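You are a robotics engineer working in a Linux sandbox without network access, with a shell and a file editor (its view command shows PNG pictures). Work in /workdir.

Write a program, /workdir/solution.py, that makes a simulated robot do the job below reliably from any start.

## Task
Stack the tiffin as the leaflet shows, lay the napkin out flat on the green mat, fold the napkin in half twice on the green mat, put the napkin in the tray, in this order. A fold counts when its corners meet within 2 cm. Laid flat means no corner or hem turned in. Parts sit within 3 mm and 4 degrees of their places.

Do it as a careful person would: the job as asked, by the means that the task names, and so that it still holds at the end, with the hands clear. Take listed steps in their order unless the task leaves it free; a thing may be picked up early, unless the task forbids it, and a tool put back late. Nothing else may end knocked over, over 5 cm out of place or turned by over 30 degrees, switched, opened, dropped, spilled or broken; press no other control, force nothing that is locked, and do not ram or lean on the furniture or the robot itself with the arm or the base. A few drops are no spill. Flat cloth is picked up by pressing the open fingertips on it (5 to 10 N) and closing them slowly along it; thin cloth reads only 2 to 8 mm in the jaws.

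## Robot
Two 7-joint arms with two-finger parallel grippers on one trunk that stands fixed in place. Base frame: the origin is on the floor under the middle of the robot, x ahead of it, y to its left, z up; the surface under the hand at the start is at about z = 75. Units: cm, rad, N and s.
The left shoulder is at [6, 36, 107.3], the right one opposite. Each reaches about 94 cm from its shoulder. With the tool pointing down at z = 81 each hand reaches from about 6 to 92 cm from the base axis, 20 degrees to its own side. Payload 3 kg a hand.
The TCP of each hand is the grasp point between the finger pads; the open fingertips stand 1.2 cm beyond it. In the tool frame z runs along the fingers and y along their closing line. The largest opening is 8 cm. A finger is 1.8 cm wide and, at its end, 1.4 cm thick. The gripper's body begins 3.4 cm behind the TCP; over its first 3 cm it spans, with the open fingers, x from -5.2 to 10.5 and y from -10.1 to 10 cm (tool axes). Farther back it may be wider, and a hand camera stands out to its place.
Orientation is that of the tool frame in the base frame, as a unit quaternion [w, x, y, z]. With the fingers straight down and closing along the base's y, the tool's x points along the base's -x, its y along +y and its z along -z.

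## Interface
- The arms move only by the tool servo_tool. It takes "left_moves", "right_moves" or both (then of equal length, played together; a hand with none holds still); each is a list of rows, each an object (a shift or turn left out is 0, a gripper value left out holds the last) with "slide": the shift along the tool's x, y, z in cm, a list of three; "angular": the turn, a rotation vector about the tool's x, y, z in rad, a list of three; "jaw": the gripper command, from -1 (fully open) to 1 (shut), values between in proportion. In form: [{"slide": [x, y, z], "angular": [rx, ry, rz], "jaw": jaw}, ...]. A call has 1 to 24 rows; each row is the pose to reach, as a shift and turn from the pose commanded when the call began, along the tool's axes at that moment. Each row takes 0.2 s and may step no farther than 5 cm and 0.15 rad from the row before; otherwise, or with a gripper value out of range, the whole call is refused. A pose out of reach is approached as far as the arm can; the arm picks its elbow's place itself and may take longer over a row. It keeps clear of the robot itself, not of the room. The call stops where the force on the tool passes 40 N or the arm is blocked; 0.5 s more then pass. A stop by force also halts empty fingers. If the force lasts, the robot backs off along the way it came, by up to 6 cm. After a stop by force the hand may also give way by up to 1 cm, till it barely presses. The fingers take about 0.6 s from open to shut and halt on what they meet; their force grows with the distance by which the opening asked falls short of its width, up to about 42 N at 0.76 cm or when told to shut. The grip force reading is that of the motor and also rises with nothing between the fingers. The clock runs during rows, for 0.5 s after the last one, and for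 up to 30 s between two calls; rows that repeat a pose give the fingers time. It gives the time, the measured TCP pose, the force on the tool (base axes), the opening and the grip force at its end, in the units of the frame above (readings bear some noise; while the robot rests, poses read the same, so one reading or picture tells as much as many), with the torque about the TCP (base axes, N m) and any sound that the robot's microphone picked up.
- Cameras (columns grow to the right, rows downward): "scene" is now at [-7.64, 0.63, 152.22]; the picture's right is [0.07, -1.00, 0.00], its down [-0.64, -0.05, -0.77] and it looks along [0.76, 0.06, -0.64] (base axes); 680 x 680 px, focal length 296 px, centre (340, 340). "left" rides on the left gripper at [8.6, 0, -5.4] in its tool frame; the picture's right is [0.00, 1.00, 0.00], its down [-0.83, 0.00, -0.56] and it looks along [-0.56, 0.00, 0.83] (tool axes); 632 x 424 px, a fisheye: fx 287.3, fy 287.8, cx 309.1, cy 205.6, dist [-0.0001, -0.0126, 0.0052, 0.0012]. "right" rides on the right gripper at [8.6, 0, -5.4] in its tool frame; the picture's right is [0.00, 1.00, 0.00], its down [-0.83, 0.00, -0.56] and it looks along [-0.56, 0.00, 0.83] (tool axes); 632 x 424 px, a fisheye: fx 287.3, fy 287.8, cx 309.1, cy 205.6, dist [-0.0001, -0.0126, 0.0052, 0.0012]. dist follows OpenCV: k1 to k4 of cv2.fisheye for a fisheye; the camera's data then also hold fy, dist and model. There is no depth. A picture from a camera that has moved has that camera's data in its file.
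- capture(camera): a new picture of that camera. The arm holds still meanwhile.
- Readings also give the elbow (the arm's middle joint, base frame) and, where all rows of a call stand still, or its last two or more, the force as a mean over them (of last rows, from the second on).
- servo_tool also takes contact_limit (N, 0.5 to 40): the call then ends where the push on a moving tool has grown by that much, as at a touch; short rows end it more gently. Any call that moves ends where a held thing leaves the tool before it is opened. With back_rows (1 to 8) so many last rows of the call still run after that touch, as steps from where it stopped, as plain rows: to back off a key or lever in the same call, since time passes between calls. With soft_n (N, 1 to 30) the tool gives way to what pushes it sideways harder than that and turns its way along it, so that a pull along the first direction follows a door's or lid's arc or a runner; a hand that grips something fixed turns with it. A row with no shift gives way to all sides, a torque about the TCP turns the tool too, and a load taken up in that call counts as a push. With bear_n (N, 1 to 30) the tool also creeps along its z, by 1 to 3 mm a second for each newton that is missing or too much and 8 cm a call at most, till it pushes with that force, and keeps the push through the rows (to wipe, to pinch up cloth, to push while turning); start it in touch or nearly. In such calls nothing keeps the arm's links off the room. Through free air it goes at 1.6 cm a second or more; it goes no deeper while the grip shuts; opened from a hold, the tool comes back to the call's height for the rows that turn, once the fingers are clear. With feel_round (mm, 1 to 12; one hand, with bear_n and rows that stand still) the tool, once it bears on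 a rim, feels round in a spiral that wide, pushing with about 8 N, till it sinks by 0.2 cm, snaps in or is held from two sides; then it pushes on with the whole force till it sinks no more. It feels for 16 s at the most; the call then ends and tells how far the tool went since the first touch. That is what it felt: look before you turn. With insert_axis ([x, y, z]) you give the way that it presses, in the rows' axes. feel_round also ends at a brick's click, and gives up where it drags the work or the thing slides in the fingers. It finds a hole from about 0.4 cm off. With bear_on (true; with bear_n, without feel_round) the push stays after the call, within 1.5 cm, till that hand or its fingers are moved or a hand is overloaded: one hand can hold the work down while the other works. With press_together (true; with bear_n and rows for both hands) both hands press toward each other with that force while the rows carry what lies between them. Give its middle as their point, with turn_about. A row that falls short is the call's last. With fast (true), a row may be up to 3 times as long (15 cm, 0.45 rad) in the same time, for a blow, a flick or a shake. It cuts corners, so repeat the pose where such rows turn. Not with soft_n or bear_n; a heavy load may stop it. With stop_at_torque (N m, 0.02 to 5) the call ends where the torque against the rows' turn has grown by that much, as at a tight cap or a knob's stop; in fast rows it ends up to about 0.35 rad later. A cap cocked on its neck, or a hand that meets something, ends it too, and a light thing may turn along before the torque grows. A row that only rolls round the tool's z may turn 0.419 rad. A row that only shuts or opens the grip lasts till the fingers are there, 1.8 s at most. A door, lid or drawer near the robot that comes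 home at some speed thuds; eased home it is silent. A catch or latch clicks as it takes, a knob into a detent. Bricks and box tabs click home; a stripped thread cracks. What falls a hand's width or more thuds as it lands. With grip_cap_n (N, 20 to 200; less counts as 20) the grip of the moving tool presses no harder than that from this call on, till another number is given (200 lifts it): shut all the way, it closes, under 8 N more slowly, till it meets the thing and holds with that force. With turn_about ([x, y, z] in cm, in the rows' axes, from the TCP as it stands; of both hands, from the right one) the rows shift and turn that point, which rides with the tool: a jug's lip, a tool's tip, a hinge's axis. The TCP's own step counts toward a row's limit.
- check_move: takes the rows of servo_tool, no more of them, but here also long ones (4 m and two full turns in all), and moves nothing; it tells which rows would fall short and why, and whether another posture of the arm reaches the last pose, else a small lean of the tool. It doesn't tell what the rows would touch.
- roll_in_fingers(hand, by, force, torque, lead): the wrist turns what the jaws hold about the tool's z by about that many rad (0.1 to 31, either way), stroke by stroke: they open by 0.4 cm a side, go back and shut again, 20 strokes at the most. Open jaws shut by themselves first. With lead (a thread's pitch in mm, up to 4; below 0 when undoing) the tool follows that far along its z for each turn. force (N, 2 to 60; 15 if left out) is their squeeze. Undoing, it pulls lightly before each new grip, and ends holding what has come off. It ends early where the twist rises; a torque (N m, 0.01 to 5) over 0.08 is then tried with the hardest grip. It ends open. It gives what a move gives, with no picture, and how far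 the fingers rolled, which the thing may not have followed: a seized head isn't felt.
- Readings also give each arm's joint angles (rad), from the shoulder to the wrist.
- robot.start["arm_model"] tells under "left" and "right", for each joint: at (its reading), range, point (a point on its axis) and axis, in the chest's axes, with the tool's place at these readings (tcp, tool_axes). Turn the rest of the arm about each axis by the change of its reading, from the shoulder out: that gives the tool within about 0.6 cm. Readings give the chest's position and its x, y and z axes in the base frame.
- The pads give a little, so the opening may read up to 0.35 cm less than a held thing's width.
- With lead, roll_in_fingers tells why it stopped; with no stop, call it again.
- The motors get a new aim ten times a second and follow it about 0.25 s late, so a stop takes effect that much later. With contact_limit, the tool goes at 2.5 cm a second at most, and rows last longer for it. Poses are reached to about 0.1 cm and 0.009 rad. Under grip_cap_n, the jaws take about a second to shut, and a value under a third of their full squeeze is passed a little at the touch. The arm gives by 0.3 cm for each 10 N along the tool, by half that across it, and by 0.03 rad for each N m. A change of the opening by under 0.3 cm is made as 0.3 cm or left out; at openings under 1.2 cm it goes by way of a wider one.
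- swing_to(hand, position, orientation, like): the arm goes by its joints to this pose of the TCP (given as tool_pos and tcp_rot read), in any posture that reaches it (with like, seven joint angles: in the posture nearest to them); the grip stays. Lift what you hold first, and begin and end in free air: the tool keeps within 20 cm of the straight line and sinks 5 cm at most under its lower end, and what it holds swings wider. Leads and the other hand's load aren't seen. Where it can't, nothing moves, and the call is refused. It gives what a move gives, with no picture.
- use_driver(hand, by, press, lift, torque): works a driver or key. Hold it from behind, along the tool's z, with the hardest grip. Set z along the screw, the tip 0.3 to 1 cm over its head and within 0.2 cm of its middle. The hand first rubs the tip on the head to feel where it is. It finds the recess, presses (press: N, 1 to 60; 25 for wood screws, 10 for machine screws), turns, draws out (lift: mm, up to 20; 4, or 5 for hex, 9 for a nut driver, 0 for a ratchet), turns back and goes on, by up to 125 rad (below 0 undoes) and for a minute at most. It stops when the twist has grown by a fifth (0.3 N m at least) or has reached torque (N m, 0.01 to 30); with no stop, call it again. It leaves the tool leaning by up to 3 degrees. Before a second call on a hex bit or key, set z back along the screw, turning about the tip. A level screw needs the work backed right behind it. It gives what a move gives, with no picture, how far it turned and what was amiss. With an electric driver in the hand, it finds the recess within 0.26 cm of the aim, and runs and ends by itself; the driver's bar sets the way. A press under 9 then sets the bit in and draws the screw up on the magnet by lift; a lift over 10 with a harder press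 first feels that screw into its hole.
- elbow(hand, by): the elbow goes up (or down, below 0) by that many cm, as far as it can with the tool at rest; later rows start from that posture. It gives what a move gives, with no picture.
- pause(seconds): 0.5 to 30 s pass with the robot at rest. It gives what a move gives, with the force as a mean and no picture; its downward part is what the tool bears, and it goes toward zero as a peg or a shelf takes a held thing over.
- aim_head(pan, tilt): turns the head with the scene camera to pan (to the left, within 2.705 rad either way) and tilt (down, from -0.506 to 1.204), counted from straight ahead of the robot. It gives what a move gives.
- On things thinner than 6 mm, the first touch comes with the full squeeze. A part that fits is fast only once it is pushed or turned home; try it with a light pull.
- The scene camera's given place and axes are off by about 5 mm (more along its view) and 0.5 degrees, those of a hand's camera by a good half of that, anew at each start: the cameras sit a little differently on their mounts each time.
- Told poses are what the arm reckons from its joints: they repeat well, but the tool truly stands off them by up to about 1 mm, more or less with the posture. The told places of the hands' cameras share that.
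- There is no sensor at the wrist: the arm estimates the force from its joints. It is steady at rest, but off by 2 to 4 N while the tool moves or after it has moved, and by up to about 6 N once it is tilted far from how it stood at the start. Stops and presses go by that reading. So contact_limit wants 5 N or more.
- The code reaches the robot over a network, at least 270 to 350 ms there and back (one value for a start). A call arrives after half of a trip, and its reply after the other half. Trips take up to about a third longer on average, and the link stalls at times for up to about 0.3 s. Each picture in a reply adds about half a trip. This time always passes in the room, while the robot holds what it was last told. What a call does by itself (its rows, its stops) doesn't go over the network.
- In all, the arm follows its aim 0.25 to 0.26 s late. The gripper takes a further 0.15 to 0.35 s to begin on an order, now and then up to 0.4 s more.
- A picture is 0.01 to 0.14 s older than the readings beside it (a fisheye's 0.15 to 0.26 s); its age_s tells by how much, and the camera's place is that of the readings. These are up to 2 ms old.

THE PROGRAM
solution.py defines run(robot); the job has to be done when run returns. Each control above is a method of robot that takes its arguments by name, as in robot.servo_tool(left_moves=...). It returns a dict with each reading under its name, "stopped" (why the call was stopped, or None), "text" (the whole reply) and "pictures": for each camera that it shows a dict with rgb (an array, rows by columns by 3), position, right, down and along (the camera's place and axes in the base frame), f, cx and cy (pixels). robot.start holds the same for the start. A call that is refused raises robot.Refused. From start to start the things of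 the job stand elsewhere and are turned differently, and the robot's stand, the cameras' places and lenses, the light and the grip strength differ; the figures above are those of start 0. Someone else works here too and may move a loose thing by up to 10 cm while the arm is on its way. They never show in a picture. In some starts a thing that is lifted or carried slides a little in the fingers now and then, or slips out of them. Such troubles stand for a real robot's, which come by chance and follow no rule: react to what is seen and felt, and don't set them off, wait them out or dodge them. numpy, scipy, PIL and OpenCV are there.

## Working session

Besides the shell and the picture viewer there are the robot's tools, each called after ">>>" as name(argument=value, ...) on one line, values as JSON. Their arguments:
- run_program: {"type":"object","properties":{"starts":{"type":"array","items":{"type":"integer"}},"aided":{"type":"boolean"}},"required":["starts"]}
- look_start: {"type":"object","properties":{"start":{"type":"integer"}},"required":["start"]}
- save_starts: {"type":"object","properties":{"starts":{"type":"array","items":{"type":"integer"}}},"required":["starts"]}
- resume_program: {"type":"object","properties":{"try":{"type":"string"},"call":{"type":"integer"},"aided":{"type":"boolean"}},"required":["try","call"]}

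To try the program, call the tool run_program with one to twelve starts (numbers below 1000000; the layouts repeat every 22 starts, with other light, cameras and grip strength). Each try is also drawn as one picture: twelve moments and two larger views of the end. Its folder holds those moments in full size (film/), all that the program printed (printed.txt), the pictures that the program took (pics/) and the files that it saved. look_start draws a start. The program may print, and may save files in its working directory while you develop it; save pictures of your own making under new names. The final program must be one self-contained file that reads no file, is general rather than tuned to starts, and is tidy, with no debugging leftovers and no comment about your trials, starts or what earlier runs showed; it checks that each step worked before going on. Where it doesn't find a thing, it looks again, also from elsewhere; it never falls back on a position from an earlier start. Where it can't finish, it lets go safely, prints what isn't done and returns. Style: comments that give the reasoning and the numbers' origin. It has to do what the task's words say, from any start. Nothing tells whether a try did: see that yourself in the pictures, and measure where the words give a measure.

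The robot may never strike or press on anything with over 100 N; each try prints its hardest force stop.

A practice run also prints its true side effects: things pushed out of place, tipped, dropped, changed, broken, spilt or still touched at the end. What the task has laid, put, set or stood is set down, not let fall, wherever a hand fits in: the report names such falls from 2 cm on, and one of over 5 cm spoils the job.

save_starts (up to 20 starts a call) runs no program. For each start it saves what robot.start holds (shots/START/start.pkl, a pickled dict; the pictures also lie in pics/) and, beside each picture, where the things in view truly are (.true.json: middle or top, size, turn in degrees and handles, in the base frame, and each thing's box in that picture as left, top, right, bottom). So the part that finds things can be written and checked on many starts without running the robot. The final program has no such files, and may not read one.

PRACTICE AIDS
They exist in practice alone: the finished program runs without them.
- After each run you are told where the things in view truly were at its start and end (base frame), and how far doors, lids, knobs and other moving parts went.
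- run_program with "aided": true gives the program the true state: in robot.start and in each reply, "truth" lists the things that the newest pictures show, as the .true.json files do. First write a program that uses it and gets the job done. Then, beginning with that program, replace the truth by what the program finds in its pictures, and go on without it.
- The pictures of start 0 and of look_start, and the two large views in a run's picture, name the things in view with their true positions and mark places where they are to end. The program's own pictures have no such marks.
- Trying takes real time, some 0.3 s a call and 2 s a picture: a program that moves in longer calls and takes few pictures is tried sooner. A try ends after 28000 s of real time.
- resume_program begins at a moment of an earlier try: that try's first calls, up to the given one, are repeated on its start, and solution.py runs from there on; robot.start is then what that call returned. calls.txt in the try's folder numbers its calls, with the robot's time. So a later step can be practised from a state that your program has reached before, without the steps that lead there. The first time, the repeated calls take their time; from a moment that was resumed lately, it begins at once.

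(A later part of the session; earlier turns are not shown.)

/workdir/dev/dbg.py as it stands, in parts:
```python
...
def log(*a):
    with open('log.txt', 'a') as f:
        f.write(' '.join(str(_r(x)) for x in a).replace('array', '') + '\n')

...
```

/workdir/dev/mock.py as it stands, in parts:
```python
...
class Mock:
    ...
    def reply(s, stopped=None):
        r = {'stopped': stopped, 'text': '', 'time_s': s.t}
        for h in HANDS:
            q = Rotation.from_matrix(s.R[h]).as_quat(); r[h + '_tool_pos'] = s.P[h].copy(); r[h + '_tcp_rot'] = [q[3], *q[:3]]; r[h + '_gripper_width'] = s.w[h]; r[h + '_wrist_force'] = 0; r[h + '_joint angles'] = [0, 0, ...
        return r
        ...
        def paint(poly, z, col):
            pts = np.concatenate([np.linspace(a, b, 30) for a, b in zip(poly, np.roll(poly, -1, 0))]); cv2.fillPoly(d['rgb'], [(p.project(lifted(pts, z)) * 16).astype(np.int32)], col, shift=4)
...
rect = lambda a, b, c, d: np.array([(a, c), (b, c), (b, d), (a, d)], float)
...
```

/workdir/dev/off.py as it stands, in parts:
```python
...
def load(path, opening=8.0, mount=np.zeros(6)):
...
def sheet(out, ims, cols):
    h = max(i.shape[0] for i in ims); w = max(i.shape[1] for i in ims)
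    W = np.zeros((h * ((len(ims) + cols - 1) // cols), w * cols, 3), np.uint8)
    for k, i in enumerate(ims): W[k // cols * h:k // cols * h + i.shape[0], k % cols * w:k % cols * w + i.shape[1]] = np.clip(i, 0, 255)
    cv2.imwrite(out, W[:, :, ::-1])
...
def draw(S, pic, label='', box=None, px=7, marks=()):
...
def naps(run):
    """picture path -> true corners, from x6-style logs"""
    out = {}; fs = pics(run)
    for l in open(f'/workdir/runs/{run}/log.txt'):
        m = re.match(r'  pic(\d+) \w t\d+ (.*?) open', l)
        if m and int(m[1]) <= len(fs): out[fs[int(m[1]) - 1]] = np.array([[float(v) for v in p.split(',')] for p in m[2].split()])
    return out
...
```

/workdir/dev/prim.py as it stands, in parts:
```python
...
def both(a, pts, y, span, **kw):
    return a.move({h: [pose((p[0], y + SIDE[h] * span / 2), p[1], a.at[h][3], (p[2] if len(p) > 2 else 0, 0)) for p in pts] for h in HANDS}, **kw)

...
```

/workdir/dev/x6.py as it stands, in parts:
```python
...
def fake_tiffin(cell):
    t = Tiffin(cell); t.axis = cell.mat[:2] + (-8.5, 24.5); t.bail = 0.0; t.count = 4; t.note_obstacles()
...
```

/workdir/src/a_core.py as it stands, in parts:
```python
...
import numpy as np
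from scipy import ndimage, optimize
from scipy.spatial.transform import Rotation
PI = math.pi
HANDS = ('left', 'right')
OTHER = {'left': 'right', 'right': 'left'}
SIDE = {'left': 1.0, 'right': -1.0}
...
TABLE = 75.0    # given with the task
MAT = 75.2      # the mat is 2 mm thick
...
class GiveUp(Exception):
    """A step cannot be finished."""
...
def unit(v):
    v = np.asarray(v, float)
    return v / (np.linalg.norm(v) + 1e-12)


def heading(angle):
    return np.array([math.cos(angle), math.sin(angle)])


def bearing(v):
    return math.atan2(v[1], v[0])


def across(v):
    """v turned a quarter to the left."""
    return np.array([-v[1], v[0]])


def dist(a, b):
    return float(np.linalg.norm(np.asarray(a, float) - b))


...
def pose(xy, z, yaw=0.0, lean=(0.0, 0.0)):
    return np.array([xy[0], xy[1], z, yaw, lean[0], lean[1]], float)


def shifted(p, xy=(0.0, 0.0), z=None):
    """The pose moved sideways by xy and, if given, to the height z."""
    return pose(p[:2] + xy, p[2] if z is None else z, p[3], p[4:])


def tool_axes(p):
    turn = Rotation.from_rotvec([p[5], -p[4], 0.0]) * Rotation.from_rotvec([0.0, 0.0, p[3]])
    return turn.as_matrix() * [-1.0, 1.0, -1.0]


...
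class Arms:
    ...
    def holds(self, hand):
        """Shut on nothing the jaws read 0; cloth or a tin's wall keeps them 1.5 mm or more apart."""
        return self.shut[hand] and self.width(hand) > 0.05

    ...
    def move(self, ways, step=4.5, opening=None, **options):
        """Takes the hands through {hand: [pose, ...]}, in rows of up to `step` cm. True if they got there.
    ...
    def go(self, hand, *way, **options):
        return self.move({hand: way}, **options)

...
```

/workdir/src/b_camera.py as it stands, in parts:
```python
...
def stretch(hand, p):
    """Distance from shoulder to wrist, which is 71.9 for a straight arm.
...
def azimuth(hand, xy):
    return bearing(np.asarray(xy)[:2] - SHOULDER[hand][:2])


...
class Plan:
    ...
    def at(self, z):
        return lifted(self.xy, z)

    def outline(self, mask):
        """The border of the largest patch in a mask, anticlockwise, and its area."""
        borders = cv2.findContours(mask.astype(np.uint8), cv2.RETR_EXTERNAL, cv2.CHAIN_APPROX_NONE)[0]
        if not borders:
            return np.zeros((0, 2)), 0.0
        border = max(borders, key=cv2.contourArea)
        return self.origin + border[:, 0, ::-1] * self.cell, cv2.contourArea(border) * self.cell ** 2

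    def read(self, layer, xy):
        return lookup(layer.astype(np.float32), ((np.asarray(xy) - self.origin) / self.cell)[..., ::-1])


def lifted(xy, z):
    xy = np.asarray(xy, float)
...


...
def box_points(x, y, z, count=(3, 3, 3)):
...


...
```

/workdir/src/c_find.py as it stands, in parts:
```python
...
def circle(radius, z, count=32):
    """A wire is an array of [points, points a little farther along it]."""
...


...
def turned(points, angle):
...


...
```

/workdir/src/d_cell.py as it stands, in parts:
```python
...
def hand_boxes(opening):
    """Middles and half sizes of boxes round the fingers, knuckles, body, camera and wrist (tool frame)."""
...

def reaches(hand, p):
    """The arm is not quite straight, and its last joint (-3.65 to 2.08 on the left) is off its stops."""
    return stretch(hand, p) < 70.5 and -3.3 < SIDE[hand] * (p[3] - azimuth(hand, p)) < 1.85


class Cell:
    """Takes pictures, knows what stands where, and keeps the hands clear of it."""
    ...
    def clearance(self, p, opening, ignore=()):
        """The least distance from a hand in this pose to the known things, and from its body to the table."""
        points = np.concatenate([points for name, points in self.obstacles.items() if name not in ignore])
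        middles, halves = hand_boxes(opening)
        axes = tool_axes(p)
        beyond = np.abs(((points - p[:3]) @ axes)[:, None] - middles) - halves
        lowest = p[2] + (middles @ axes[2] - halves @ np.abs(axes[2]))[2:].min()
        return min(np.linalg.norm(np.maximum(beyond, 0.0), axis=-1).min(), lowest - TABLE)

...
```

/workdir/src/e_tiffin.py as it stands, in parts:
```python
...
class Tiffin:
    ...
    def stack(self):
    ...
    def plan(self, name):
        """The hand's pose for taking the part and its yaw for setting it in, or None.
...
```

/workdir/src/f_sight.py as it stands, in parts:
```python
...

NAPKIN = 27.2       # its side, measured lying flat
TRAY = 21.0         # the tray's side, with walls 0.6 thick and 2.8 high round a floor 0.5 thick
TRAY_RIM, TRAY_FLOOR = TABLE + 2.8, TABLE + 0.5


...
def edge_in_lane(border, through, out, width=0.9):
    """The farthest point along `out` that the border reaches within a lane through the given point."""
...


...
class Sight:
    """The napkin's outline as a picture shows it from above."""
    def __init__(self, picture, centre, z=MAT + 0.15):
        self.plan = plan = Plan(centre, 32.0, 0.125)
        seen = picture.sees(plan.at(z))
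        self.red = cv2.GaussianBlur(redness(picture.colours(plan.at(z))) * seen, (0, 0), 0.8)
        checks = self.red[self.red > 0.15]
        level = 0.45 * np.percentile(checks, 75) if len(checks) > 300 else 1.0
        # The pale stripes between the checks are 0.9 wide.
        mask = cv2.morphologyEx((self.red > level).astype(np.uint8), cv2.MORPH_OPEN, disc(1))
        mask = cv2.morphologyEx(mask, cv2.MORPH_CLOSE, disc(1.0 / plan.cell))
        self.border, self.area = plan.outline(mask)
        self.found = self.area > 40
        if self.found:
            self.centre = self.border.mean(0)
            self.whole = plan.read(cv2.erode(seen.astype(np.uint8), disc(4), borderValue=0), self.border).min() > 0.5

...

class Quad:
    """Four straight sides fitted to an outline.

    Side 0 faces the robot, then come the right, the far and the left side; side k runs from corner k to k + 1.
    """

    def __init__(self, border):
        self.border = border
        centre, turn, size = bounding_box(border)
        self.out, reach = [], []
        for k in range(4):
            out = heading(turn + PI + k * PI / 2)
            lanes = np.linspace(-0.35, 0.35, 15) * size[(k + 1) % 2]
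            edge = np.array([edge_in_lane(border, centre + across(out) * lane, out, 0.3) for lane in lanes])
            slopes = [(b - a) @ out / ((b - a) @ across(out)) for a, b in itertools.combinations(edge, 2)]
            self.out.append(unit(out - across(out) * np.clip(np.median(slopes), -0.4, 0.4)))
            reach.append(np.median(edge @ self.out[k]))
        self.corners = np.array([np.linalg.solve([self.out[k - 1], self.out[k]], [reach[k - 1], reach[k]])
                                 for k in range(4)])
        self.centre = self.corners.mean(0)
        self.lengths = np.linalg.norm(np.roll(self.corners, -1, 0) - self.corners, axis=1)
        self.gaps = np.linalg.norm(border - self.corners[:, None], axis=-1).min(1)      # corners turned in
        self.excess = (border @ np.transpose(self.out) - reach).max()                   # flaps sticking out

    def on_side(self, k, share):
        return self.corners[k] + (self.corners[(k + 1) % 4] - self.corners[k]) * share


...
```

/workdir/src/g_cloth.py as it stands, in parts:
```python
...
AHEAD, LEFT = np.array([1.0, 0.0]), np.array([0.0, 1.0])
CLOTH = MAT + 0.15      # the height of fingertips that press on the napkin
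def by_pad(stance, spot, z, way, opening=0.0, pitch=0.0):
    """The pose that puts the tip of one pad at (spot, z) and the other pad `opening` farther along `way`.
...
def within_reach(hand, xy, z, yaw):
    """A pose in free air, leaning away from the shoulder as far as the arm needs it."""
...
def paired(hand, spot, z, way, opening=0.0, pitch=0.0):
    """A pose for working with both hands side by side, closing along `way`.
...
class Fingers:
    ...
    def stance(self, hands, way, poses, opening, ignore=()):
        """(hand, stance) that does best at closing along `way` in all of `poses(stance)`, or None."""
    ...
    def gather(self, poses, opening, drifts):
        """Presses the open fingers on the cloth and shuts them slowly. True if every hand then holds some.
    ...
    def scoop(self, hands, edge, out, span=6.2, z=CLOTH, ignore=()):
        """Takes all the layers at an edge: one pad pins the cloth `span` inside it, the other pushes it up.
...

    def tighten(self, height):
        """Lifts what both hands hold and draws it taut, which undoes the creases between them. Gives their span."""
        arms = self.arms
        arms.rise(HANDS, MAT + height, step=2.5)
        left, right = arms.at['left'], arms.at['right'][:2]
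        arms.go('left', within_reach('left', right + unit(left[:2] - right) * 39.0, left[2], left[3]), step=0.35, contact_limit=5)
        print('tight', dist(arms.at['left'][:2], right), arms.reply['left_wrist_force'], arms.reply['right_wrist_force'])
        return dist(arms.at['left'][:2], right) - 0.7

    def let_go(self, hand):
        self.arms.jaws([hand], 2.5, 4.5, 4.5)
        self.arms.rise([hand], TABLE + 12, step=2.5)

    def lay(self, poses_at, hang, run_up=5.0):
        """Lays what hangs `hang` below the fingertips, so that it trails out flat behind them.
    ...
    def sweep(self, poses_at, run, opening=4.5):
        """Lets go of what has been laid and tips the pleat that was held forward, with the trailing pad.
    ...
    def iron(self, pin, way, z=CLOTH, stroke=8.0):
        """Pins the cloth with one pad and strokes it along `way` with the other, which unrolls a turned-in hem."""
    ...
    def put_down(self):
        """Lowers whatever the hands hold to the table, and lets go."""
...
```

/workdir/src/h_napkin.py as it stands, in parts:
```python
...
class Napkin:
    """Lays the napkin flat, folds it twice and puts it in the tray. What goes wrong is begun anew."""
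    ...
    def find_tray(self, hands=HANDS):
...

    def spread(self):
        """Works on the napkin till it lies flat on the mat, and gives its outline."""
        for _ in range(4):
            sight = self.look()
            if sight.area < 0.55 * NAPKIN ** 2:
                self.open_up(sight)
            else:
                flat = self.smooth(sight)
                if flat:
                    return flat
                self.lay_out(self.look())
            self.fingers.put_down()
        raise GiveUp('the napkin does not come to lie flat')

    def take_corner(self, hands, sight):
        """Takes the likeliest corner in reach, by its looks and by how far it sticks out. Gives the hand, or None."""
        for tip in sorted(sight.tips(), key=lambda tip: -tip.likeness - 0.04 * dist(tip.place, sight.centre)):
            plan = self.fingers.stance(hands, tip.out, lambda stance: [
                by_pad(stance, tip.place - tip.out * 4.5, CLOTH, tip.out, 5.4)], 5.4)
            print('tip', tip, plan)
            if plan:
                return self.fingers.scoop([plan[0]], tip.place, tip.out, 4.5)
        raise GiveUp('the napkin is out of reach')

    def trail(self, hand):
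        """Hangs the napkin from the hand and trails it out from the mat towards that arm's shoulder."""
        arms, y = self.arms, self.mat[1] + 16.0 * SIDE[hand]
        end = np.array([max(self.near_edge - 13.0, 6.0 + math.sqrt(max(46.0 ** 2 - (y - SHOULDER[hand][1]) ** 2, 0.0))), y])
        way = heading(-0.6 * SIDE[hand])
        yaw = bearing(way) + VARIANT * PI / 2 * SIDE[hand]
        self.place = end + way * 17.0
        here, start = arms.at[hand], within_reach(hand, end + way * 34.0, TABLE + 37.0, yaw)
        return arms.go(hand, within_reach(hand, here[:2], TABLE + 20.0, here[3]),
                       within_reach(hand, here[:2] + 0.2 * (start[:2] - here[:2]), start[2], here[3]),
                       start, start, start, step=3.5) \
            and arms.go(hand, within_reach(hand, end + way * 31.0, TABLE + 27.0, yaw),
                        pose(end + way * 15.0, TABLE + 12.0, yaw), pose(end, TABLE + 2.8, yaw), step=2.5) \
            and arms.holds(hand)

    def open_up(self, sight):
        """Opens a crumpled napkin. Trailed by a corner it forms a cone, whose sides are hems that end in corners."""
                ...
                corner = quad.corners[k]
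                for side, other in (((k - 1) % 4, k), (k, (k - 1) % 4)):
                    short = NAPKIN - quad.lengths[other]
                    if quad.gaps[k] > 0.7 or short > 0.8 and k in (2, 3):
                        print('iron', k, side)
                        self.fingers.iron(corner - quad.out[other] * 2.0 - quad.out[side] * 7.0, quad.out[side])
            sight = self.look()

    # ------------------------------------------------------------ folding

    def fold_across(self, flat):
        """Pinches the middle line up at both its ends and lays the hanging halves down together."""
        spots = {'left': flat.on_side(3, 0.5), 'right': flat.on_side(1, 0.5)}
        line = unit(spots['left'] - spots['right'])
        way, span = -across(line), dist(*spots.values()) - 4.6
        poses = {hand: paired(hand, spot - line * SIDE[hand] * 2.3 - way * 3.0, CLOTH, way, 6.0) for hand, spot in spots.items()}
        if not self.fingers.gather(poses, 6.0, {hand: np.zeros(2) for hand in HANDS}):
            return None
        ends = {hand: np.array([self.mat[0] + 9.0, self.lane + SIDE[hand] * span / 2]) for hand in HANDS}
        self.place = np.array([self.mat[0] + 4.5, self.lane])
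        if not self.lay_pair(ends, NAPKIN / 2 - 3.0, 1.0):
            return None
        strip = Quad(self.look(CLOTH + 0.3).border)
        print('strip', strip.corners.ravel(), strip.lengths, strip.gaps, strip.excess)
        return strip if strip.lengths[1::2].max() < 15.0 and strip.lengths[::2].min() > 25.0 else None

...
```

```bash
cd /workdir; python3 - <<'E'
s=open('src/f_sight.py').read()
s=s.replace('''NAPKIN = 27.2       # its side, measured lying flat
''','''NAPKIN = 27.2       # its side, measured lying flat
PITCH = 2.92        # nine pale stripes, 0.9 wide, run each way this far apart
MARGINS = (1.45, 2.4)       # from the outer stripes' middles to the hems
''')
s=s.replace('''        self.border, self.area = plan.outline(mask)
''','''        self.border, self.area = plan.outline(mask)
        self.mask = mask
''')
new='''
def quadratic(xy):
    x, y = np.moveaxis(xy / 14.0, -1, 0)
    return np.stack([np.ones_like(x), x, y, x * x, x * y, y * y], -1)


class Square:
    """Where the hems of a mostly open napkin would lie with nothing turned in, read from its stripes."""

    def __init__(self, sight):
        self.origin = sight.centre
        inside = cv2.fillPoly(np.zeros(sight.red.shape, np.uint8),
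                              [np.round((sight.border - sight.plan.origin) / sight.plan.cell)[:, ::-1].astype(np.int32)], 1)
        depth = (cv2.distanceTransform(inside, cv2.DIST_L2, 5) * sight.plan.cell)[::2, ::2]
        xy, red, cell = sight.plan.xy[::2, ::2] - self.origin, sight.red[::2, ::2], 2 * sight.plan.cell
        body = depth > 0.4
        pale = (red[body].mean() - red) * body
        spectrum = np.abs(np.fft.fft2(pale * depth, (512, 512)))
        waves = np.stack(np.meshgrid(*[2 * PI * np.fft.fftfreq(512, cell)] * 2, indexing='ij'), -1)
        spectrum[np.abs(np.linalg.norm(waves, axis=-1) * PITCH / (2 * PI) - 1) > 0.15] = 0
        first = waves.reshape(-1, 2)[spectrum.argmax()]
        second = waves.reshape(-1, 2)[(spectrum * (np.abs(waves @ first) < 0.5 * first @ first)).argmax()]
        points, models, fits = xy[body], [], []
        for wave in (first, second):
            beat = ndimage.gaussian_filter(pale * np.exp(-1j * xy @ wave), 1.5 / cell)[body]
            model, fit = self.follow(points, beat)
            model[1:3] += wave * 14.0
            models.append(model * PITCH / (2 * PI))
            fits.append(fit)
        self.fit = min(fits)
        border = quadratic(sight.border - self.origin) @ np.transpose(models)
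        low = np.array([self.first_hem(run, sight.border) for run in border.T])
        self.back = np.linalg.lstsq(quadratic(quadratic(points) @ np.transpose(models) - low - NAPKIN / 2), points, rcond=None)[0]
        self.excess = np.abs(border - low - NAPKIN / 2).max() - NAPKIN / 2
        ring = np.array([(-1, -1), (1, -1), (1, 1), (-1, 1)]) * NAPKIN / 2
        if np.linalg.det(self.back[1:3]) < 0:
            ring = ring[::-1]
        # Side 0 faces the robot, then come the right, the far and the left side; side k runs from corner k to k + 1.
        self.ring = np.roll(ring, -np.argmin(self.place(ring + np.roll(ring, -1, 0))[:, 0]), 0)
        self.corners = self.place(self.ring)
        self.centre = self.corners.mean(0)
        self.hems = np.array([self.on_side(k, share) for k in range(4) for share in np.arange(0, 1, 1 / 14)])
        offsets = self.hems[:, None] - sight.border
        self.feet = sight.border[np.linalg.norm(offsets, axis=-1).argmin(1)]
        self.gaps = np.linalg.norm(self.hems - self.feet, axis=1) * (sight.plan.read(inside, self.hems) < 0.5)

    @staticmethod
    def follow(points, beat):
        """The stripes' phase as a quadratic, grown from the middle outwards; and the share of the cloth that it fits."""
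        terms, radius = quadratic(points), np.linalg.norm(points, axis=1)
        model = np.r_[np.angle(beat[radius < 3].sum()), np.zeros(5)]
        stiffness = np.diag([0, 0.01, 0.01, 0.3, 0.3, 0.3]) * np.abs(beat).mean() * 50
        for reach in np.repeat([4, 6, 8, 10, 12, 15, 20], 3):
            miss = np.angle(beat * np.exp(-1j * terms @ model))
            weights = np.abs(beat) * np.exp(-(miss / 0.7) ** 2) * (radius < reach)
            model += np.linalg.solve(terms.T * weights @ terms + stiffness + 1e-9 * np.eye(6), terms.T @ (weights * miss) - stiffness @ model)
        return model, np.mean(np.abs(miss) < 0.7)

    @staticmethod
    def first_hem(run, border):
        """Of the places that the stripes allow for the hems, that which most of the outline keeps to.

        In doubt the side near the robot is taken for a hem: it is the one that hung free.
        """
        weights = 1.0 + 0.2 * (border[:, 0] < border[:, 0].mean())

        def merit(low):
            beyond = np.abs(run - low - NAPKIN / 2) - NAPKIN / 2
            return weights @ (np.exp(-(beyond / 0.45) ** 2) - 2.0 * (beyond > 0.8))

        return max((PITCH * n - margin for n in range(-9, 1) for margin in MARGINS), key=merit)

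    def place(self, uv):
        return self.origin + quadratic(np.asarray(uv, float)) @ self.back

    def on_side(self, k, share, inset=0.0):
        """The point at this share of side k, and so far inside its hem."""
        start, end = self.ring[k], self.ring[(k + 1) % 4]
        return self.place(start + (end - start) * share - unit(start + end) * inset)


class Quad:'''
s=s.replace("\nclass Quad:",new,1)
open('src/f_sight.py','w').write(s)
E
cat >> dev/off.py <<'E'
def draw_square(S, P, C=None, label='', px=7, half=21):
    Q = Square(S); c = Q.centre; im = draw(S, P, label + ' fit%.2f ex%.1f g%.1f' % (Q.fit, Q.excess, Q.gaps.max()), box=(c[0], c[1], half), px=px); n = im.shape[0] - 1
    uv = lambda p: (int(round(n - (p[1] - c[1] + half) * px)), int(round(n - (p[0] - c[0] + half) * px)))
    for h, f, g in zip(Q.hems, Q.feet, Q.gaps):
        cv2.circle(im, uv(h), 1, (255, 255, 0) if g > 0.8 else (0, 0, 255), -1)
    if C is not None:
        for p in C: cv2.circle(im, uv(p), 3, (0, 255, 255), 1)
    return im
E
cat > dev/t14.py <<'E'
import sys; sys.path.insert(0,'/workdir/dev')
from off import *
import time
ims=[]
for run in sorted(glob.glob('/workdir/runs/04[789]_*')):
    run=os.path.basename(run); last=None
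    for f,C in naps(run).items():
        if C[:,2].max()>8: continue
        P=load(f); S=Sight(P,C[:,:2].mean(0))
        if not S.found or S.area<400 or not S.whole: continue
        if last is not None and np.abs(last-C).max()<0.3: continue
        last=C; t=time.time()
        ims.append(draw_square(S,P,C,run[:3]+'_'+run[9:],px=6.5))
print(len(ims), time.time()-t)
sheet('/workdir/v/a.png',ims[:20],5)
E
rm -f v/a.png; python3 dev/t14.py; ls runs | grep -c .; ls runs/029_start2/pics runs/030*/pics | tail -12
```

```text
12 0.6890232563018799
114
155_right.json
155_right.png
158_right.json
158_right.png
163_right.json
163_right.png
165_right.json
165_right.png
171_right.json
171_right.png
173_right.json
173_right.png
```

View /workdir/v/a.png

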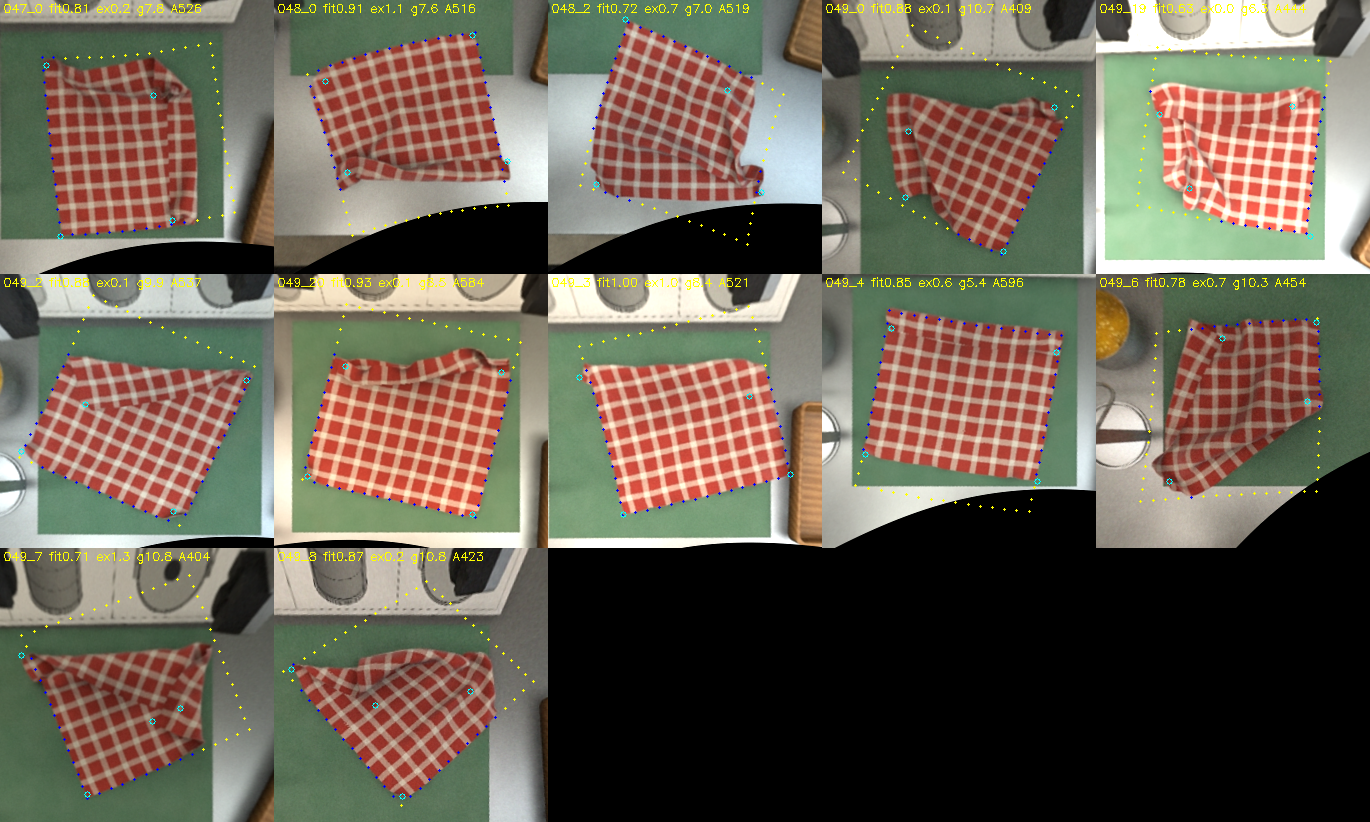

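```bash
cd /workdir; python3 - <<'E'
import re
s=open('src/f_sight.py').read()
s=s.replace("        self.mask = mask\n","")
a=s.index("        points, models, fits = xy[body], [], []"); b=s.index("        self.back = ")
s=s[:a]+'''        points, models, follows = xy[body], [], True
        for wave in (first, second):
            beat = ndimage.gaussian_filter(pale * np.exp(-1j * xy @ wave), 1.5 / cell)[body]
            model, miss = self.follow(points, beat)
            model[1:3] += wave * 14.0
            models.append(model * PITCH / (2 * PI))
            follows &= np.abs(miss) < 0.7
        self.fit = follows.mean()
        # Where the stripes break off short of the outline, that is a flap's fold and no hem.
        trust = 0.3 + follows[spatial.cKDTree(points).query(sight.border - self.origin)[1]]
        border = quadratic(sight.border - self.origin) @ np.transpose(models)
        low = np.array([self.first_hem(run, trust + 0.2 * (sight.border[:, 0] < self.origin[0])) for run in border.T])
'''+s[b:]
s=s.replace('''        return model, np.mean(np.abs(miss) < 0.7)''','''        return model, miss''')
s=s.replace('''and the share of the cloth that it fits."""''','''and what it misses by."""''')
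a=s.index("    def first_hem(run, border):"); b=s.index("        def merit(low):")
s=s[:a]+'''    def first_hem(run, weights):
        """Of the places that the stripes allow for the hems, that which most of the outline keeps to."""
'''+s[b:]
s=s.replace('''    def on_side(self, k, share, inset=0.0):
        """The point at this share of side k, and so far inside its hem."""
        start, end = self.ring[k], self.ring[(k + 1) % 4]
        return self.place(start + (end - start) * share - unit(start + end) * inset)
''','''    def on_side(self, k, share):
        return self.place(self.ring[k] + (self.ring[(k + 1) % 4] - self.ring[k]) * share)
''')
open('src/f_sight.py','w').write(s)

s=open('src/a_core.py').read()
s=s.replace("from scipy import ndimage, optimize","from scipy import ndimage, optimize, spatial")
open('src/a_core.py','w').write(s)

s=open('src/d_cell.py').read()
s=s.replace('''def reaches(hand, p):''','''def gap_to(points, p, opening):
    """The least distance from the points to a hand in this pose."""
    middles, halves = hand_boxes(opening)
    beyond = np.abs(((points - p[:3]) @ tool_axes(p))[:, None] - middles) - halves
    return np.linalg.norm(np.maximum(beyond, 0.0), axis=-1).min()


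def apart(p, q):
    """Whether hands in these poses keep the 3 cm from each other that the robot asks for."""
    points = np.concatenate([middle + half * box_points(*[(-1, 1)] * 3, count=(5, 9, 3)) for middle, half in zip(*hand_boxes(8))])
    return gap_to(q[:3] + points @ tool_axes(q).T, p, 8) > 3.0


def reaches(hand, p):''')
a=s.index("        middles, halves = hand_boxes(opening)\n        axes = tool_axes(p)"); b=s.index("    @staticmethod\n    def parked")
s=s[:a]+'''        (middles, halves), up = hand_boxes(opening), tool_axes(p)[2]
        return min(gap_to(points, p, opening), p[2] + (middles @ up - halves @ np.abs(up))[2:].min() - TABLE)

'''+s[b:]
open('src/d_cell.py','w').write(s)

s=open('src/g_cloth.py').read()
a=s.index("    def tighten(self, height):"); b=s.index("    def let_go")
s=s[:a]+'''    def hang_up(self, left, height):
        """Lifts what both hands hold, takes the left hand to that place and the right one beside it, and draws
        the cloth taut, which undoes the creases between them. Gives their span."""
        arms = self.arms
        arms.move({hand: [within_reach(hand, arms.at[hand][:2], MAT + height, arms.at[hand][3])] for hand in HANDS}, step=3.0)
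        start, line = dict(arms.at), arms.at['left'][:2] - arms.at['right'][:2]
        span, ways = np.linalg.norm(line), {hand: [] for hand in HANDS}
        for share in (0.33, 0.67, 1.0):
            spot = start['left'][:2] + (left - start['left'][:2]) * share
            line_now = heading(bearing(line) + (PI / 2 - bearing(line)) * share) * span
            for hand, xy in zip(HANDS, (spot, spot - line_now)):
                yaw = start[hand][3] + (paired(hand, xy, MAT + height, AHEAD)[3] - start[hand][3]) * share
                ways[hand].append(within_reach(hand, xy, MAT + height, yaw))
        arms.move(ways, step=3.0)
        # A hem is taut at about 23. A diagonal goes on giving, and past 30 the napkin narrows to a rope.
        arms.go('right', shifted(arms.at['right'], LEFT * min(span - 30.0, 0.0)), step=0.35, contact_limit=5)
        print('tight', span, dist(arms.at['left'][:2], arms.at['right'][:2]), arms.reply['left_wrist_force'], arms.reply['right_wrist_force'])
        return dist(arms.at['left'][:2], arms.at['right'][:2]) - 0.7

'''+s[b:]
open('src/g_cloth.py','w').write(s)

s=open('src/h_napkin.py').read()
a=s.index("    def spread(self):"); b=s.index("    # ------------------------------------------------------------ folding")
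s=s[:a]+'''    def spread(self):
        """Works on the napkin till it lies flat on the mat, and gives its square."""
        for _ in range(9):
            sight = self.look()
            if sight.area < 0.55 * NAPKIN ** 2:
                self.open_up(sight)
            else:
                sight, square = self.smooth(sight)
                if self.is_flat(square) and self.on_mat(square):
                    return square
                self.lay_out(sight, square)
            self.fingers.put_down()
        raise GiveUp('the napkin does not come to lie flat')

    def take_corner(self, sight):
        """Takes the likeliest corner in reach, by its looks and by how far it sticks out. Gives the hand, or None."""
        tips = sorted(sight.tips(), key=lambda tip: -tip.likeness - 0.04 * dist(tip.place, sight.centre))
        for hand, tip in itertools.product(('right', 'left'), tips):
            if self.fingers.stance([hand], tip.out, lambda stance: [
                    by_pad(stance, tip.place - tip.out * 4.5, CLOTH, tip.out, 5.4)], 5.4):
                print('tip', hand, tip)
                return self.fingers.scoop([hand], tip.place, tip.out, 4.5)
        raise GiveUp('the napkin is out of reach')

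    def trail(self):
        """Hangs the napkin from the right hand and trails it out from the mat towards that arm's shoulder."""
        arms, y = self.arms, self.mat[1] - 14.0
        end = np.array([max(self.near_edge - 13.0, 6.0 + math.sqrt(max(46.0 ** 2 - (y + 36.0) ** 2, 0.0))), y])
        yaw, way = 0.6, heading(0.6)
        self.place = end + way * 17.0
        here, start = arms.at['right'], within_reach('right', end + way * 34.0, TABLE + 37.0, yaw)
        return arms.go('right', within_reach('right', here[:2], TABLE + 20.0, here[3]),
                       within_reach('right', here[:2] + 0.2 * (start[:2] - here[:2]), start[2], here[3]),
                       start, start, start, step=3.5) \\
            and arms.go('right', within_reach('right', end + way * 31.0, TABLE + 27.0, yaw),
                        pose(end + way * 15.0, TABLE + 12.0, yaw), pose(end, TABLE + 3.8, yaw), step=2.5) \\
            and arms.holds('right')

    def take_second(self, hand, least=0.0):
        """Takes a second corner, at least this likely to be one, while the other hand holds the first."""
        holder = self.arms.at[OTHER[hand]]
        sight = Sight(self.cell.look(hand, self.place + (0, 8 * SIDE[hand]), 31, -0.5 * azimuth(hand, self.place), 7), self.place)
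        tips = sight.tips() if sight.found else []
        print('tips', sight.area, [(dist(t.place, holder[:2]), t.likeness) for t in tips])
        # The next corner along a hem is about 24 from the holder's fingers.
        for tip in sorted(tips, key=lambda tip: 0.05 * abs(dist(tip.place, holder[:2]) - 24.0) - tip.likeness):
            line = unit(tip.place - holder[:2])
            out = across(line) * np.sign(across(line) @ (tip.place - sight.centre))
            edge, back = (edge_in_lane(sight.border, tip.place - line * 2.4, way, 0.5) for way in (out, -out))
            span = np.clip(dist(edge, back) - 1.2, 3.0, 4.5)
            p = paired(hand, edge - out * span, CLOTH, out, span + 0.9)
            if tip.likeness >= least and 0.2 < bearing(line * SIDE[hand]) < 2.0 and dist(p[:2], holder[:2]) > 19.0 \\
                    and apart(p, holder) and reaches(hand, p) and self.cell.clearance(p, span + 0.9) > 0.3:
                print('second', tip, p, span)
                return self.fingers.gather({hand: p}, span + 0.9, {hand: -out})
        return False

    def open_up(self, sight):
        """Opens a crumpled napkin.

        Trailed by one corner it shows a second, mostly the opposite one. Stretched between these it
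        lies down as a triangle, whose apex is a neighbour of both.
        """
        if self.take_corner(sight) == 'right' and self.trail() and self.take_second('left'):
            ends = self.lay_by_two(self.mat[0] + 1.5, NAPKIN - 4.5)
            if ends:
                self.release({'right': ends['right']}, 3.0)
                if self.take_second('right', 0.6):
                    self.release(self.lay_by_two(self.mat[0] + 0.5, NAPKIN - 4.5), 4.0)
                else:
                    self.release({'left': ends['left']}, 3.0)

    def lay_by_two(self, x, hang):
        """Stretches what the hands hold and lays it towards the leaflet, till they are at x. Gives {hand: place}."""
        left = np.array([x, self.mat[1] + 10.0])        # the left hand's body then just passes the tiffin
        span = min(self.fingers.hang_up(left - AHEAD * (hang + 5.0), hang + 3.0), 26.0)
        self.place = np.array([x - 9.0, self.mat[1] - 1.5])
        return self.lay_pair({'left': left, 'right': left - LEFT * span}, hang)

    def lay_pair(self, ends, hang):
        laid = self.fingers.lay(lambda back, height, pitch: {
            hand: paired(hand, end - AHEAD * back, MAT + height, AHEAD, 0.0, 0.33 * pitch) for hand, end in ends.items()}, hang)
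        return ends if laid else {}

    def release(self, ends, run):
        if ends:
            self.fingers.sweep(lambda ahead, height, opening: {
                hand: paired(hand, end + AHEAD * ahead, MAT + height, AHEAD, opening, 0.35) for hand, end in ends.items()}, run)

    def lay_out(self, sight, square):
        """Takes a near side by both its ends, lets the napkin hang and lays it on the mat, other side up."""
        for k in sorted(range(4), key=lambda k: square.gaps.reshape(4, -1)[k].sum()):
            line = unit(square.corners[k] - square.corners[(k + 1) % 4])
            out, middle = across(line), square.on_side(k, 0.5)
            if not 0.3 < bearing(line) < 2.0:
                continue
            offsets = sight.border - middle
            band = offsets[offsets @ out > (offsets @ out).max() - 8.0] @ line
            edges = {hand: edge_in_lane(sight.border, middle + line * end, out)
                     for hand, end in (('left', band.max() - 2.5), ('right', band.min() + 2.5))}
            poses = {hand: paired(hand, edge - out * 6.2, CLOTH, out, 7.1) for hand, edge in edges.items()}
            held = 6.2 + np.mean([(middle - edge) @ out for edge in edges.values()])
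            print('lay_out', k, edges, held, [self.cell.clearance(p, 7.1) for p in poses.values()])
            if apart(*poses.values()) and all(self.cell.clearance(p, 7.1) > 0.3 and stretch(hand, p) < 70.5 for hand, p in poses.items()):
                if self.fingers.gather(poses, 7.1, {hand: -out for hand in HANDS}):
                    self.release(self.lay_by_two(self.near_edge + 0.3 + NAPKIN - held, NAPKIN - held), 4.7)
                return
        self.open_up(sight)

    def on_mat(self, quad):
        return np.all(np.abs(turned(lifted(quad.corners - self.mat, 0.0), -self.cell.mat[2])[:, :2]) < self.cell.mat[3:] / 2 + 0.3)

    @staticmethod
    def is_flat(square):
        return square.gaps.max() < 1.0 and square.excess < 1.0 and square.fit > 0.9

    def smooth(self, sight):
        """Irons turned-in corners and hems out, as long as that helps. Those turned under it can't get at."""
        square = Square(sight)
        for _ in range(6):
            print('square', sight.area, square.fit, square.excess, square.gaps.reshape(4, -1).max(1), square.gaps.sum())
            ironed = []
            for k in np.argsort(-square.gaps)[:np.sum(square.gaps >= 1.0)]:
                foot, gap = square.feet[k], square.gaps[k]
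                if len(ironed) < 3 and all(dist(foot, other) > 7.5 for other in ironed):
                    # A flap reaches as far inside the fold as the hem is missing outside it.
                    out = unit(square.hems[k] - foot)
                    if any(self.fingers.iron(foot - out * gap - way * 2.2, way) for way in (
                            heading(bearing(out) + turn) for turn in (0.0, 0.35, -0.35, 0.7, -0.7))):
                        print('iron', k, gap, foot, out)
                        ironed.append(foot)
            if not ironed:
                break
            before, sight = square.gaps.sum(), self.look()
            square = Square(sight)
            if square.gaps.sum() > 0.88 * before:
                break
        print('square', sight.area, square.fit, square.excess, square.gaps.reshape(4, -1).max(1), square.gaps.sum())
        return sight, square

'''+s[b:]
s=s.replace('''        if not self.lay_pair(ends, NAPKIN / 2 - 3.0, 1.0):
            return None
''','''        if not self.lay_pair(ends, NAPKIN / 2 - 3.0):
            return None
        self.release(ends, 1.0)
''')
open('src/h_napkin.py','w').write(s)
E
cat > dev/x7.py <<'E'
import os, re
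LIMIT = 300
_look = Napkin.look
def look(self, *a, **k):
    s = _look(self, *a, **k)
    if self.arms.reply['time_s'] > LIMIT: raise GiveUp('time')
    return s
Napkin.look = look
def quick(robot):
    """the cell from the truth, without the survey"""
    global START
    m = re.search(r'start(\d+)', os.getcwd()); START = int(m[1]) if m else 0
    cell = Cell(robot)
    dy = {1: -10, 19: 20, **{k: 10 for k in (6, 7, 9, 11, 12, 16, 18, 20)}}.get(START % 22, 0)
    cell.mat = np.array([66.55, 2.5 + dy, 0.0, 32.4, 34.8])
    leaflet = box_points((0, 0), (-23, 23), (0, 27), count=(1, 24, 14))
    leaflet[:, 0] = cell.mat[3] / 2 + 0.4 + 0.6 * leaflet[:, 2]
    cell.obstacles['leaflet'] = leaflet + lifted(cell.mat[:2], TABLE)
    fake_tiffin(cell)
    n = Napkin(cell)
    return cell, n
def main(robot):
    cell, n = quick(robot)
    n.find_tray()
    n.spread()
    log('FLAT', cell.arms.reply['time_s'])
E
cat dev/mock.py; rm -f v/a.png; python3 dev/t14.py
```

```text
"""dry run of the napkin code: ideal arms, painted pictures"""
exec(open('/workdir/dev/off.py').read())
VARIANT = int(os.environ.get('V', 1))
class Mock:
    def __init__(s, y0):
        s.y0 = y0; s.P = {h: np.array([58., 30 * SIDE[h], 105]) for h in HANDS}; s.R = {h: np.diag([-1., 1, -1]) for h in HANDS}; s.w = {h: 8. for h in HANDS}
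        s.t = 0; s.start = s.reply(); s.poly = np.array([(83,-24),(87.7,-24),(89,-30),(91.6,-40.3),(82,-44.5),(75,-34),(83,-29)]) + (0, y0 - 2.5); s.cell = None; s.worst = {}
    def reply(s, stopped=None):
        r = {'stopped': stopped, 'text': '', 'time_s': s.t}
        for h in HANDS:
            q = Rotation.from_matrix(s.R[h]).as_quat(); r[h + '_tool_pos'] = s.P[h].copy(); r[h + '_tcp_rot'] = [q[3], *q[:3]]; r[h + '_gripper_width'] = s.w[h]; r[h + '_wrist_force'] = 0; r[h + '_joint angles'] = [0, 0, 0, 2, 0, 1, 0]
        return r
    def servo_tool(s, contact_limit=None, bear_n=None, **m):
        stop = None; paths = {}
        for h in HANDS:
            rows = m.get(h + '_moves')
            if not rows: continue
            assert 1 <= len(rows) <= 24
            P0, R0 = s.P[h], s.R[h]; s.t += 0.2 * len(rows) / len(m) + 0.8 / len(m)
            for r in rows:
                P = P0 + R0 @ r['slide']; R = R0 @ Rotation.from_rotvec(r['angular']).as_matrix()
                assert dist(P, s.P[h]) <= 5 and np.linalg.norm(Rotation.from_matrix(s.R[h].T @ R).as_rotvec()) <= 0.15, (h, P, s.P[h])
                s.P[h], s.R[h] = P, R
                if 'jaw' in r: s.w[h] = max(4 * (1 - r['jaw']), 0.2)
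                q = Rotation.from_matrix(R).as_quat(); p = pose_from(P, [q[3], *q[:3]], s.cell.arms.at[h][3])
                if s.cell.obstacles:
                    for k, v, bad in (('stretch', stretch(h, p), lambda v: v > 71), ('clear', -s.cell.clearance(p, s.w[h], HANDS), lambda v: v > -0.3), ('wrist', SIDE[h] * (p[3] - azimuth(h, p)), lambda v: v > 2.1)):
                        key = (s.stage, h, k)
                        if bad(v) and v > s.worst.get(key, (-99,))[0]: s.worst[key] = (round(v, 2), p.round(2))
                if contact_limit and P[2] < 76.5: stop = 'touch'; break
                if contact_limit and P[2] > 90 and dist(s.P['left'], s.P['right']) > 23: stop = 'touch'; break
                paths.setdefault(h, []).append((p, s.w[h]))
        n = max([len(v) for v in paths.values()] + [0])
        for i in range(n):
            pp = {h: paths[h][min(i, len(paths[h]) - 1)] if h in paths else (pose_from(s.P[h], s.reply()[h + '_tcp_rot'], 0), 0) for h in HANDS}
            if dist(pp['left'][0][:3], pp['right'][0][:3]) < 40:
                mi, ha = hand_boxes(pp['left'][1]); pts = np.concatenate([a + b * box_points(*[(-1, 1)] * 3, (5, 5, 5)) for a, b in zip(mi, ha)]); pts = pp['left'][0][:3] + pts @ tool_axes(pp['left'][0]).T
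                mi, ha = hand_boxes(pp['right'][1]); g = np.linalg.norm(np.maximum(np.abs(((pts - pp['right'][0][:3]) @ tool_axes(pp['right'][0]))[:, None] - mi) - ha, 0), axis=-1).min()
                key = (s.stage, 'hands')
                if g < 3.5 and -g > s.worst.get(key, (-99,))[0]: s.worst[key] = (round(-g, 2), pp['left'][0].round(2), pp['right'][0].round(2))
        return s.reply(stop)
    def capture(s, camera):
        c, n = math.cos(CAMERA_TILT), math.sin(CAMERA_TILT); C = s.R[camera] @ np.array([[0, 1, 0], [-c, 0, -n], [-n, 0, c]]).T
        d = dict(position=s.P[camera] + s.R[camera] @ CAMERA, right=C[:, 0], down=C[:, 1], along=C[:, 2], f=287.3, fy=287.8, cx=309.1, cy=205.6, dist=np.zeros(4), rgb=np.full((424, 632, 3), 150, np.uint8))
        p = Picture(d, s.cell.arms.at[camera], 8, np.zeros(6))
        def paint(poly, z, col):
            pts = np.concatenate([np.linspace(a, b, 30) for a, b in zip(poly, np.roll(poly, -1, 0))]); cv2.fillPoly(d['rgb'], [(p.project(lifted(pts, z)) * 16).astype(np.int32)], col, shift=4)
        paint(turned(lifted(rect(-10.5, 10.5, -10.5, 10.5), 0), -0.3)[:, :2] + (57, s.y0 - 33), TRAY_RIM, (160, 120, 80)); paint(s.poly, 75.4, (170, 60, 55))
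        return {'pictures': {camera: d}}
rect = lambda a, b, c, d: np.array([(a, c), (b, c), (b, d), (a, d)], float)
for y0 in (2.5, -7.5, 12.5, 22.5):
    m = Mock(y0); cell = m.cell = Cell(m); cell.mat = np.array([66.55, y0, 0, 32.4, 34.8]); m.stage = 'start'
    leaflet = box_points((0, 0), (-23, 23), (0, 27), count=(1, 24, 14)); leaflet[:, 0] = 16.6 + 0.6 * leaflet[:, 2]; cell.obstacles['leaflet'] = leaflet + (66.55, y0, 75)
    t = Tiffin(cell); t.axis = cell.mat[:2] + (-8.5, 24.5); t.bail = 0.0; t.count = 4; t.note_obstacles()
    n = Napkin(cell); L = n.lane
    shapes = iter([np.array([(-1, 0), (13, 20), (26, 19), (22, 2), (0, -1)]) + ({2.5: 46, -7.5: 50.3, 12.5: 38.5, 22.5: 37.3}[y0], y0 - 16), rect(50, 71, L - 13, L + 13), rect(51, 77, L - 13.6, L + 13.6), rect(64.5, 78, L - 13.6, L + 13.6),
                   rect(64.5, 78, L - 13.6, L) if L > 0 else rect(64.5, 78, L, L + 13.6), rect(50, 64, y0 - 40, y0 - 26)])
    def hook(o, name, nxt):
        f = getattr(o, name)
        def g(*a, **k):
            if not nxt: m.stage = name
            r = f(*a, **k)
            if nxt: m.poly = next(shapes)
            if name == 'iron' and m.stage == 'smooth': m.poly = rect(51, 78.2, L - 13.6, L + 13.6)
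            return r
        setattr(o, name, g)
    hook(n, 'trail', 1); hook(n.fingers, 'lay', 1)
    for k in ('open_up', 'lay_out', 'smooth', 'fold_across', 'fold_along', 'put_in_tray'): hook(n, k, 0)
    fi = n.fingers.iron
    def iron(*a, **k):
        r = fi(*a, **k)
        if not r: _print('   no iron', a[:2])
        if m.stage == 'smooth': m.poly = rect(51, 78.2, L - 13.6, L + 13.6)
        return r
    n.fingers.iron = iron
    import builtins; _print = builtins.print; print = (lambda *a: None) if y0 != 2.5 or len(sys.argv) < 2 else _print
    n.find_tray(); flat = n.spread(); strip = n.fold_across(flat); m.poly = next(shapes); q = n.fold_along(strip); ok = q and n.put_in_tray(q)
    _print(y0, 'done', ok, 't', round(m.t))
    for k, v in m.worst.items(): _print('   ', k, v)
12 0.6224446296691895
```

```bash
cd /workdir; python3 - <<'E'
s=open('dev/mock.py').read()
s=s.replace('''paint(s.poly, 75.4, (170, 60, 55))
''','''keep = d['rgb'].copy(); paint(s.poly, 75.4, (170, 60, 55)); mask = (d['rgb'] != keep).any(-1)
        o, a = s.square
        for k in range(-3, 13):
            for r in (rect(1 + 2.92 * k, 1.9 + 2.92 * k, -9, 36), rect(-9, 36, 1 + 2.92 * k, 1.9 + 2.92 * k)): paint(turned(lifted(r, 0), a)[:, :2] + o, 75.4, (190, 150, 140))
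        d['rgb'][~mask] = keep[~mask]
''')
s=s.replace("s.cell = None;","s.cell = None; s.square = (np.zeros(2), 0.3);")
a=s.index("    shapes = iter("); b=s.index("    for k in ('open_up'")
s=s[:a]+'''    def sq(x, y, a, far=27.2): return turned(lifted(rect(0, far, 0, 27.2), 0), a)[:, :2] + (x, y), (np.array([x, y]), a)
    other = (np.zeros(2), 0.3)
    shapes = iter([(np.array([(-1, 0), (8, 14), (21, 17), (22, 4), (0, -1)]) + ({2.5: 45, -7.5: 49.6, 12.5: 37.4, 22.5: 37.4}[y0], y0 - 14), other),
                   (np.array([(68, 13), (52, -3), (68, -18)]) + (0, y0), (np.array([52, y0 - 3]), -PI / 4)), sq(45, y0 - 13, -0.2, 23), sq(45, y0 - 13, -0.2),
                   sq(50.8, y0 - 14.7, 0, 24), sq(50.8, y0 - 14.7, 0), (rect(64.5, 78, L - 13.6, L + 13.6), other),
                   (rect(64.5, 78, L - 13.6, L) if L > 0 else rect(64.5, 78, L, L + 13.6), other), (rect(50, 64, y0 - 40, y0 - 26), other)])
    def hook(o, name, nxt):
        f = getattr(o, name)
        def g(*a, **k):
            if not nxt: m.stage = name
            r = f(*a, **k)
            if nxt: m.poly, m.square = next(shapes)
            return r
        setattr(o, name, g)
    hook(n, 'trail', 1); hook(n.fingers, 'lay', 1)
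'''+s[b:]
s=s.replace("        if m.stage == 'smooth': m.poly = rect(51, 78.2, L - 13.6, L + 13.6)\n        return r\n    n.fingers.iron","        if m.stage == 'smooth': m.poly, m.square = next(shapes); m.stage = 'smooth2'\n        return r\n    n.fingers.iron")
s=s.replace("m.poly = next(shapes); q =","m.poly, m.square = next(shapes); q =").replace("s.cell.clearance(p, s.w[h], HANDS)","s.cell.clearance(p, s.w[h])")
open('dev/mock.py','w').write(s)
E
time python3 dev/mock.py v 2>&1 | cut -c1-220
```

```text
tip right Tip(place=array([ 82.92, -24.13]), out=array([-0.73,  0.68]), likeness=np.float64(0.02927674022452614))
tips 244.421875 [(0.7989638843545719, 0.0), (22.499689619954626, np.float64(0.05217930148356608)), (26.93361096584528, np.float64(-0.012621079290818678)), (16.081879253374336, 0.0)]
tip right Tip(place=array([ 44.09, -11.65]), out=array([-0.9 , -0.43]), likeness=0.0)
tips 238.390625 [(22.875146911967843, 0.0), (34.18328472479511, 0.0), (13.194395653286238, np.float64(0.9428270177406499))]
tip right Tip(place=array([52.09, -0.48]), out=array([-1.  , -0.02]), likeness=np.float64(0.9543394693941536))
tips 619.46875 [(0.9744059625543358, np.float64(0.8607975727039415)), (22.855233659864528, np.float64(0.8699070683210821)), (36.23150889438507, np.float64(0.7332324046631521)), (28.089892669398875, np.float64(0.924947468
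second Tip(place=array([50.41, 16.05]), out=array([-0.55,  0.84]), likeness=np.float64(0.9249474681400731)) [51.7  13.35 76.55  1.37 -0.    0.  ] 4.5
tight 26.078733296334857 26.405505521640283 0 0
tips 721.1796875 [(32.16588696020898, np.float64(0.8883352748231121)), (28.586022064116392, np.float64(0.8863205811193378)), (9.560630761930282, np.float64(0.3882095731648252)), (2.2045517061725826, 0.0), (17.68280708419
second Tip(place=array([ 71.61, -15.81]), out=array([ 0.55, -0.84]), likeness=np.float64(0.8863205811193378)) [ 70.57 -13.53  76.55   1.71   0.     0.  ] 4.5
tight 26.40764961152966 26.734226919572446 0 0
square 647.4453125 1.0 0.13855904515342843 [0.12 1.17 3.22 3.11] 52.776243017436
iron 32 3.224460104341588 [74.8  -4.25] [ 1.   -0.05]
iron 37 3.2130324082216504 [74.8   5.25] [1.   0.02]
iron 41 3.1144373884656598 [74.92 13.5 ] [ 0.99 -0.12]
square 731.890625 1.0 0.10713411060362077 [0.17 0.18 0.22 0.23] 6.059220735439482
square 731.890625 1.0 0.10713411060362077 [0.17 0.18 0.22 0.23] 6.059220735439482
strip [ 64.42  15.    64.42 -12.    77.92 -12.    77.92  15.  ] [27.  13.5 27.  13.5] [0.18 0.12 0.12 0.12] 0.12499999999987566
fold_along ('left', array([0., 0., 0., 0., 0., 0.]))
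quarter [ 64.5    1.45  64.5  -12.05  77.75 -12.05  77.75   1.45] [13.5  13.25 13.5  13.25] [0.18 0.18 0.18 0.18] 0.12499999999988631
laid [ 50.   -23.77  50.   -37.27  63.62 -37.27  63.62 -23.77] [13.5  13.62 13.5  13.62] [0.12 0.12 0.12 0.18] 0.12499999999987566
2.5 done True t 463
    ('open_up', 'hands') (np.float64(-2.25), array([67.66, 12.5 , 77.64,  1.57,  0.33,  0.  ]), array([59.39, -6.93, 98.99,  0.2 , -0.2 , -0.04]))
   no iron (array([67.77, -1.  ]), array([0., 1.]))
-7.5 done True t 440
    ('open_up', 'hands') (np.float64(-0.0), array([70.75,  2.37, 97.  ,  1.51,  0.35, -0.  ]), array([ 59.39, -16.96,  98.99,   0.11,  -0.2 ,  -0.02]))
12.5 done True t 490
    ('open_up', 'right', 'stretch') (71.03, array([ 86.13, -17.42,  76.28,   0.76,   0.14,   0.14]))
    ('open_up', 'hands') (np.float64(-1.76), array([67.66, 22.5 , 77.64,  1.57,  0.33,  0.  ]), array([59.38,  3.09, 98.99,  0.27, -0.19, -0.05]))
22.5 done True t 495
    ('open_up', 'hands') (np.float64(-1.69), array([67.66, 32.5 , 77.64,  1.57,  0.33,  0.  ]), array([59.38, 13.11, 98.99,  0.34, -0.19, -0.07]))
real	0m12.178s
user	0m12.862s
sys	0m0.783s
```

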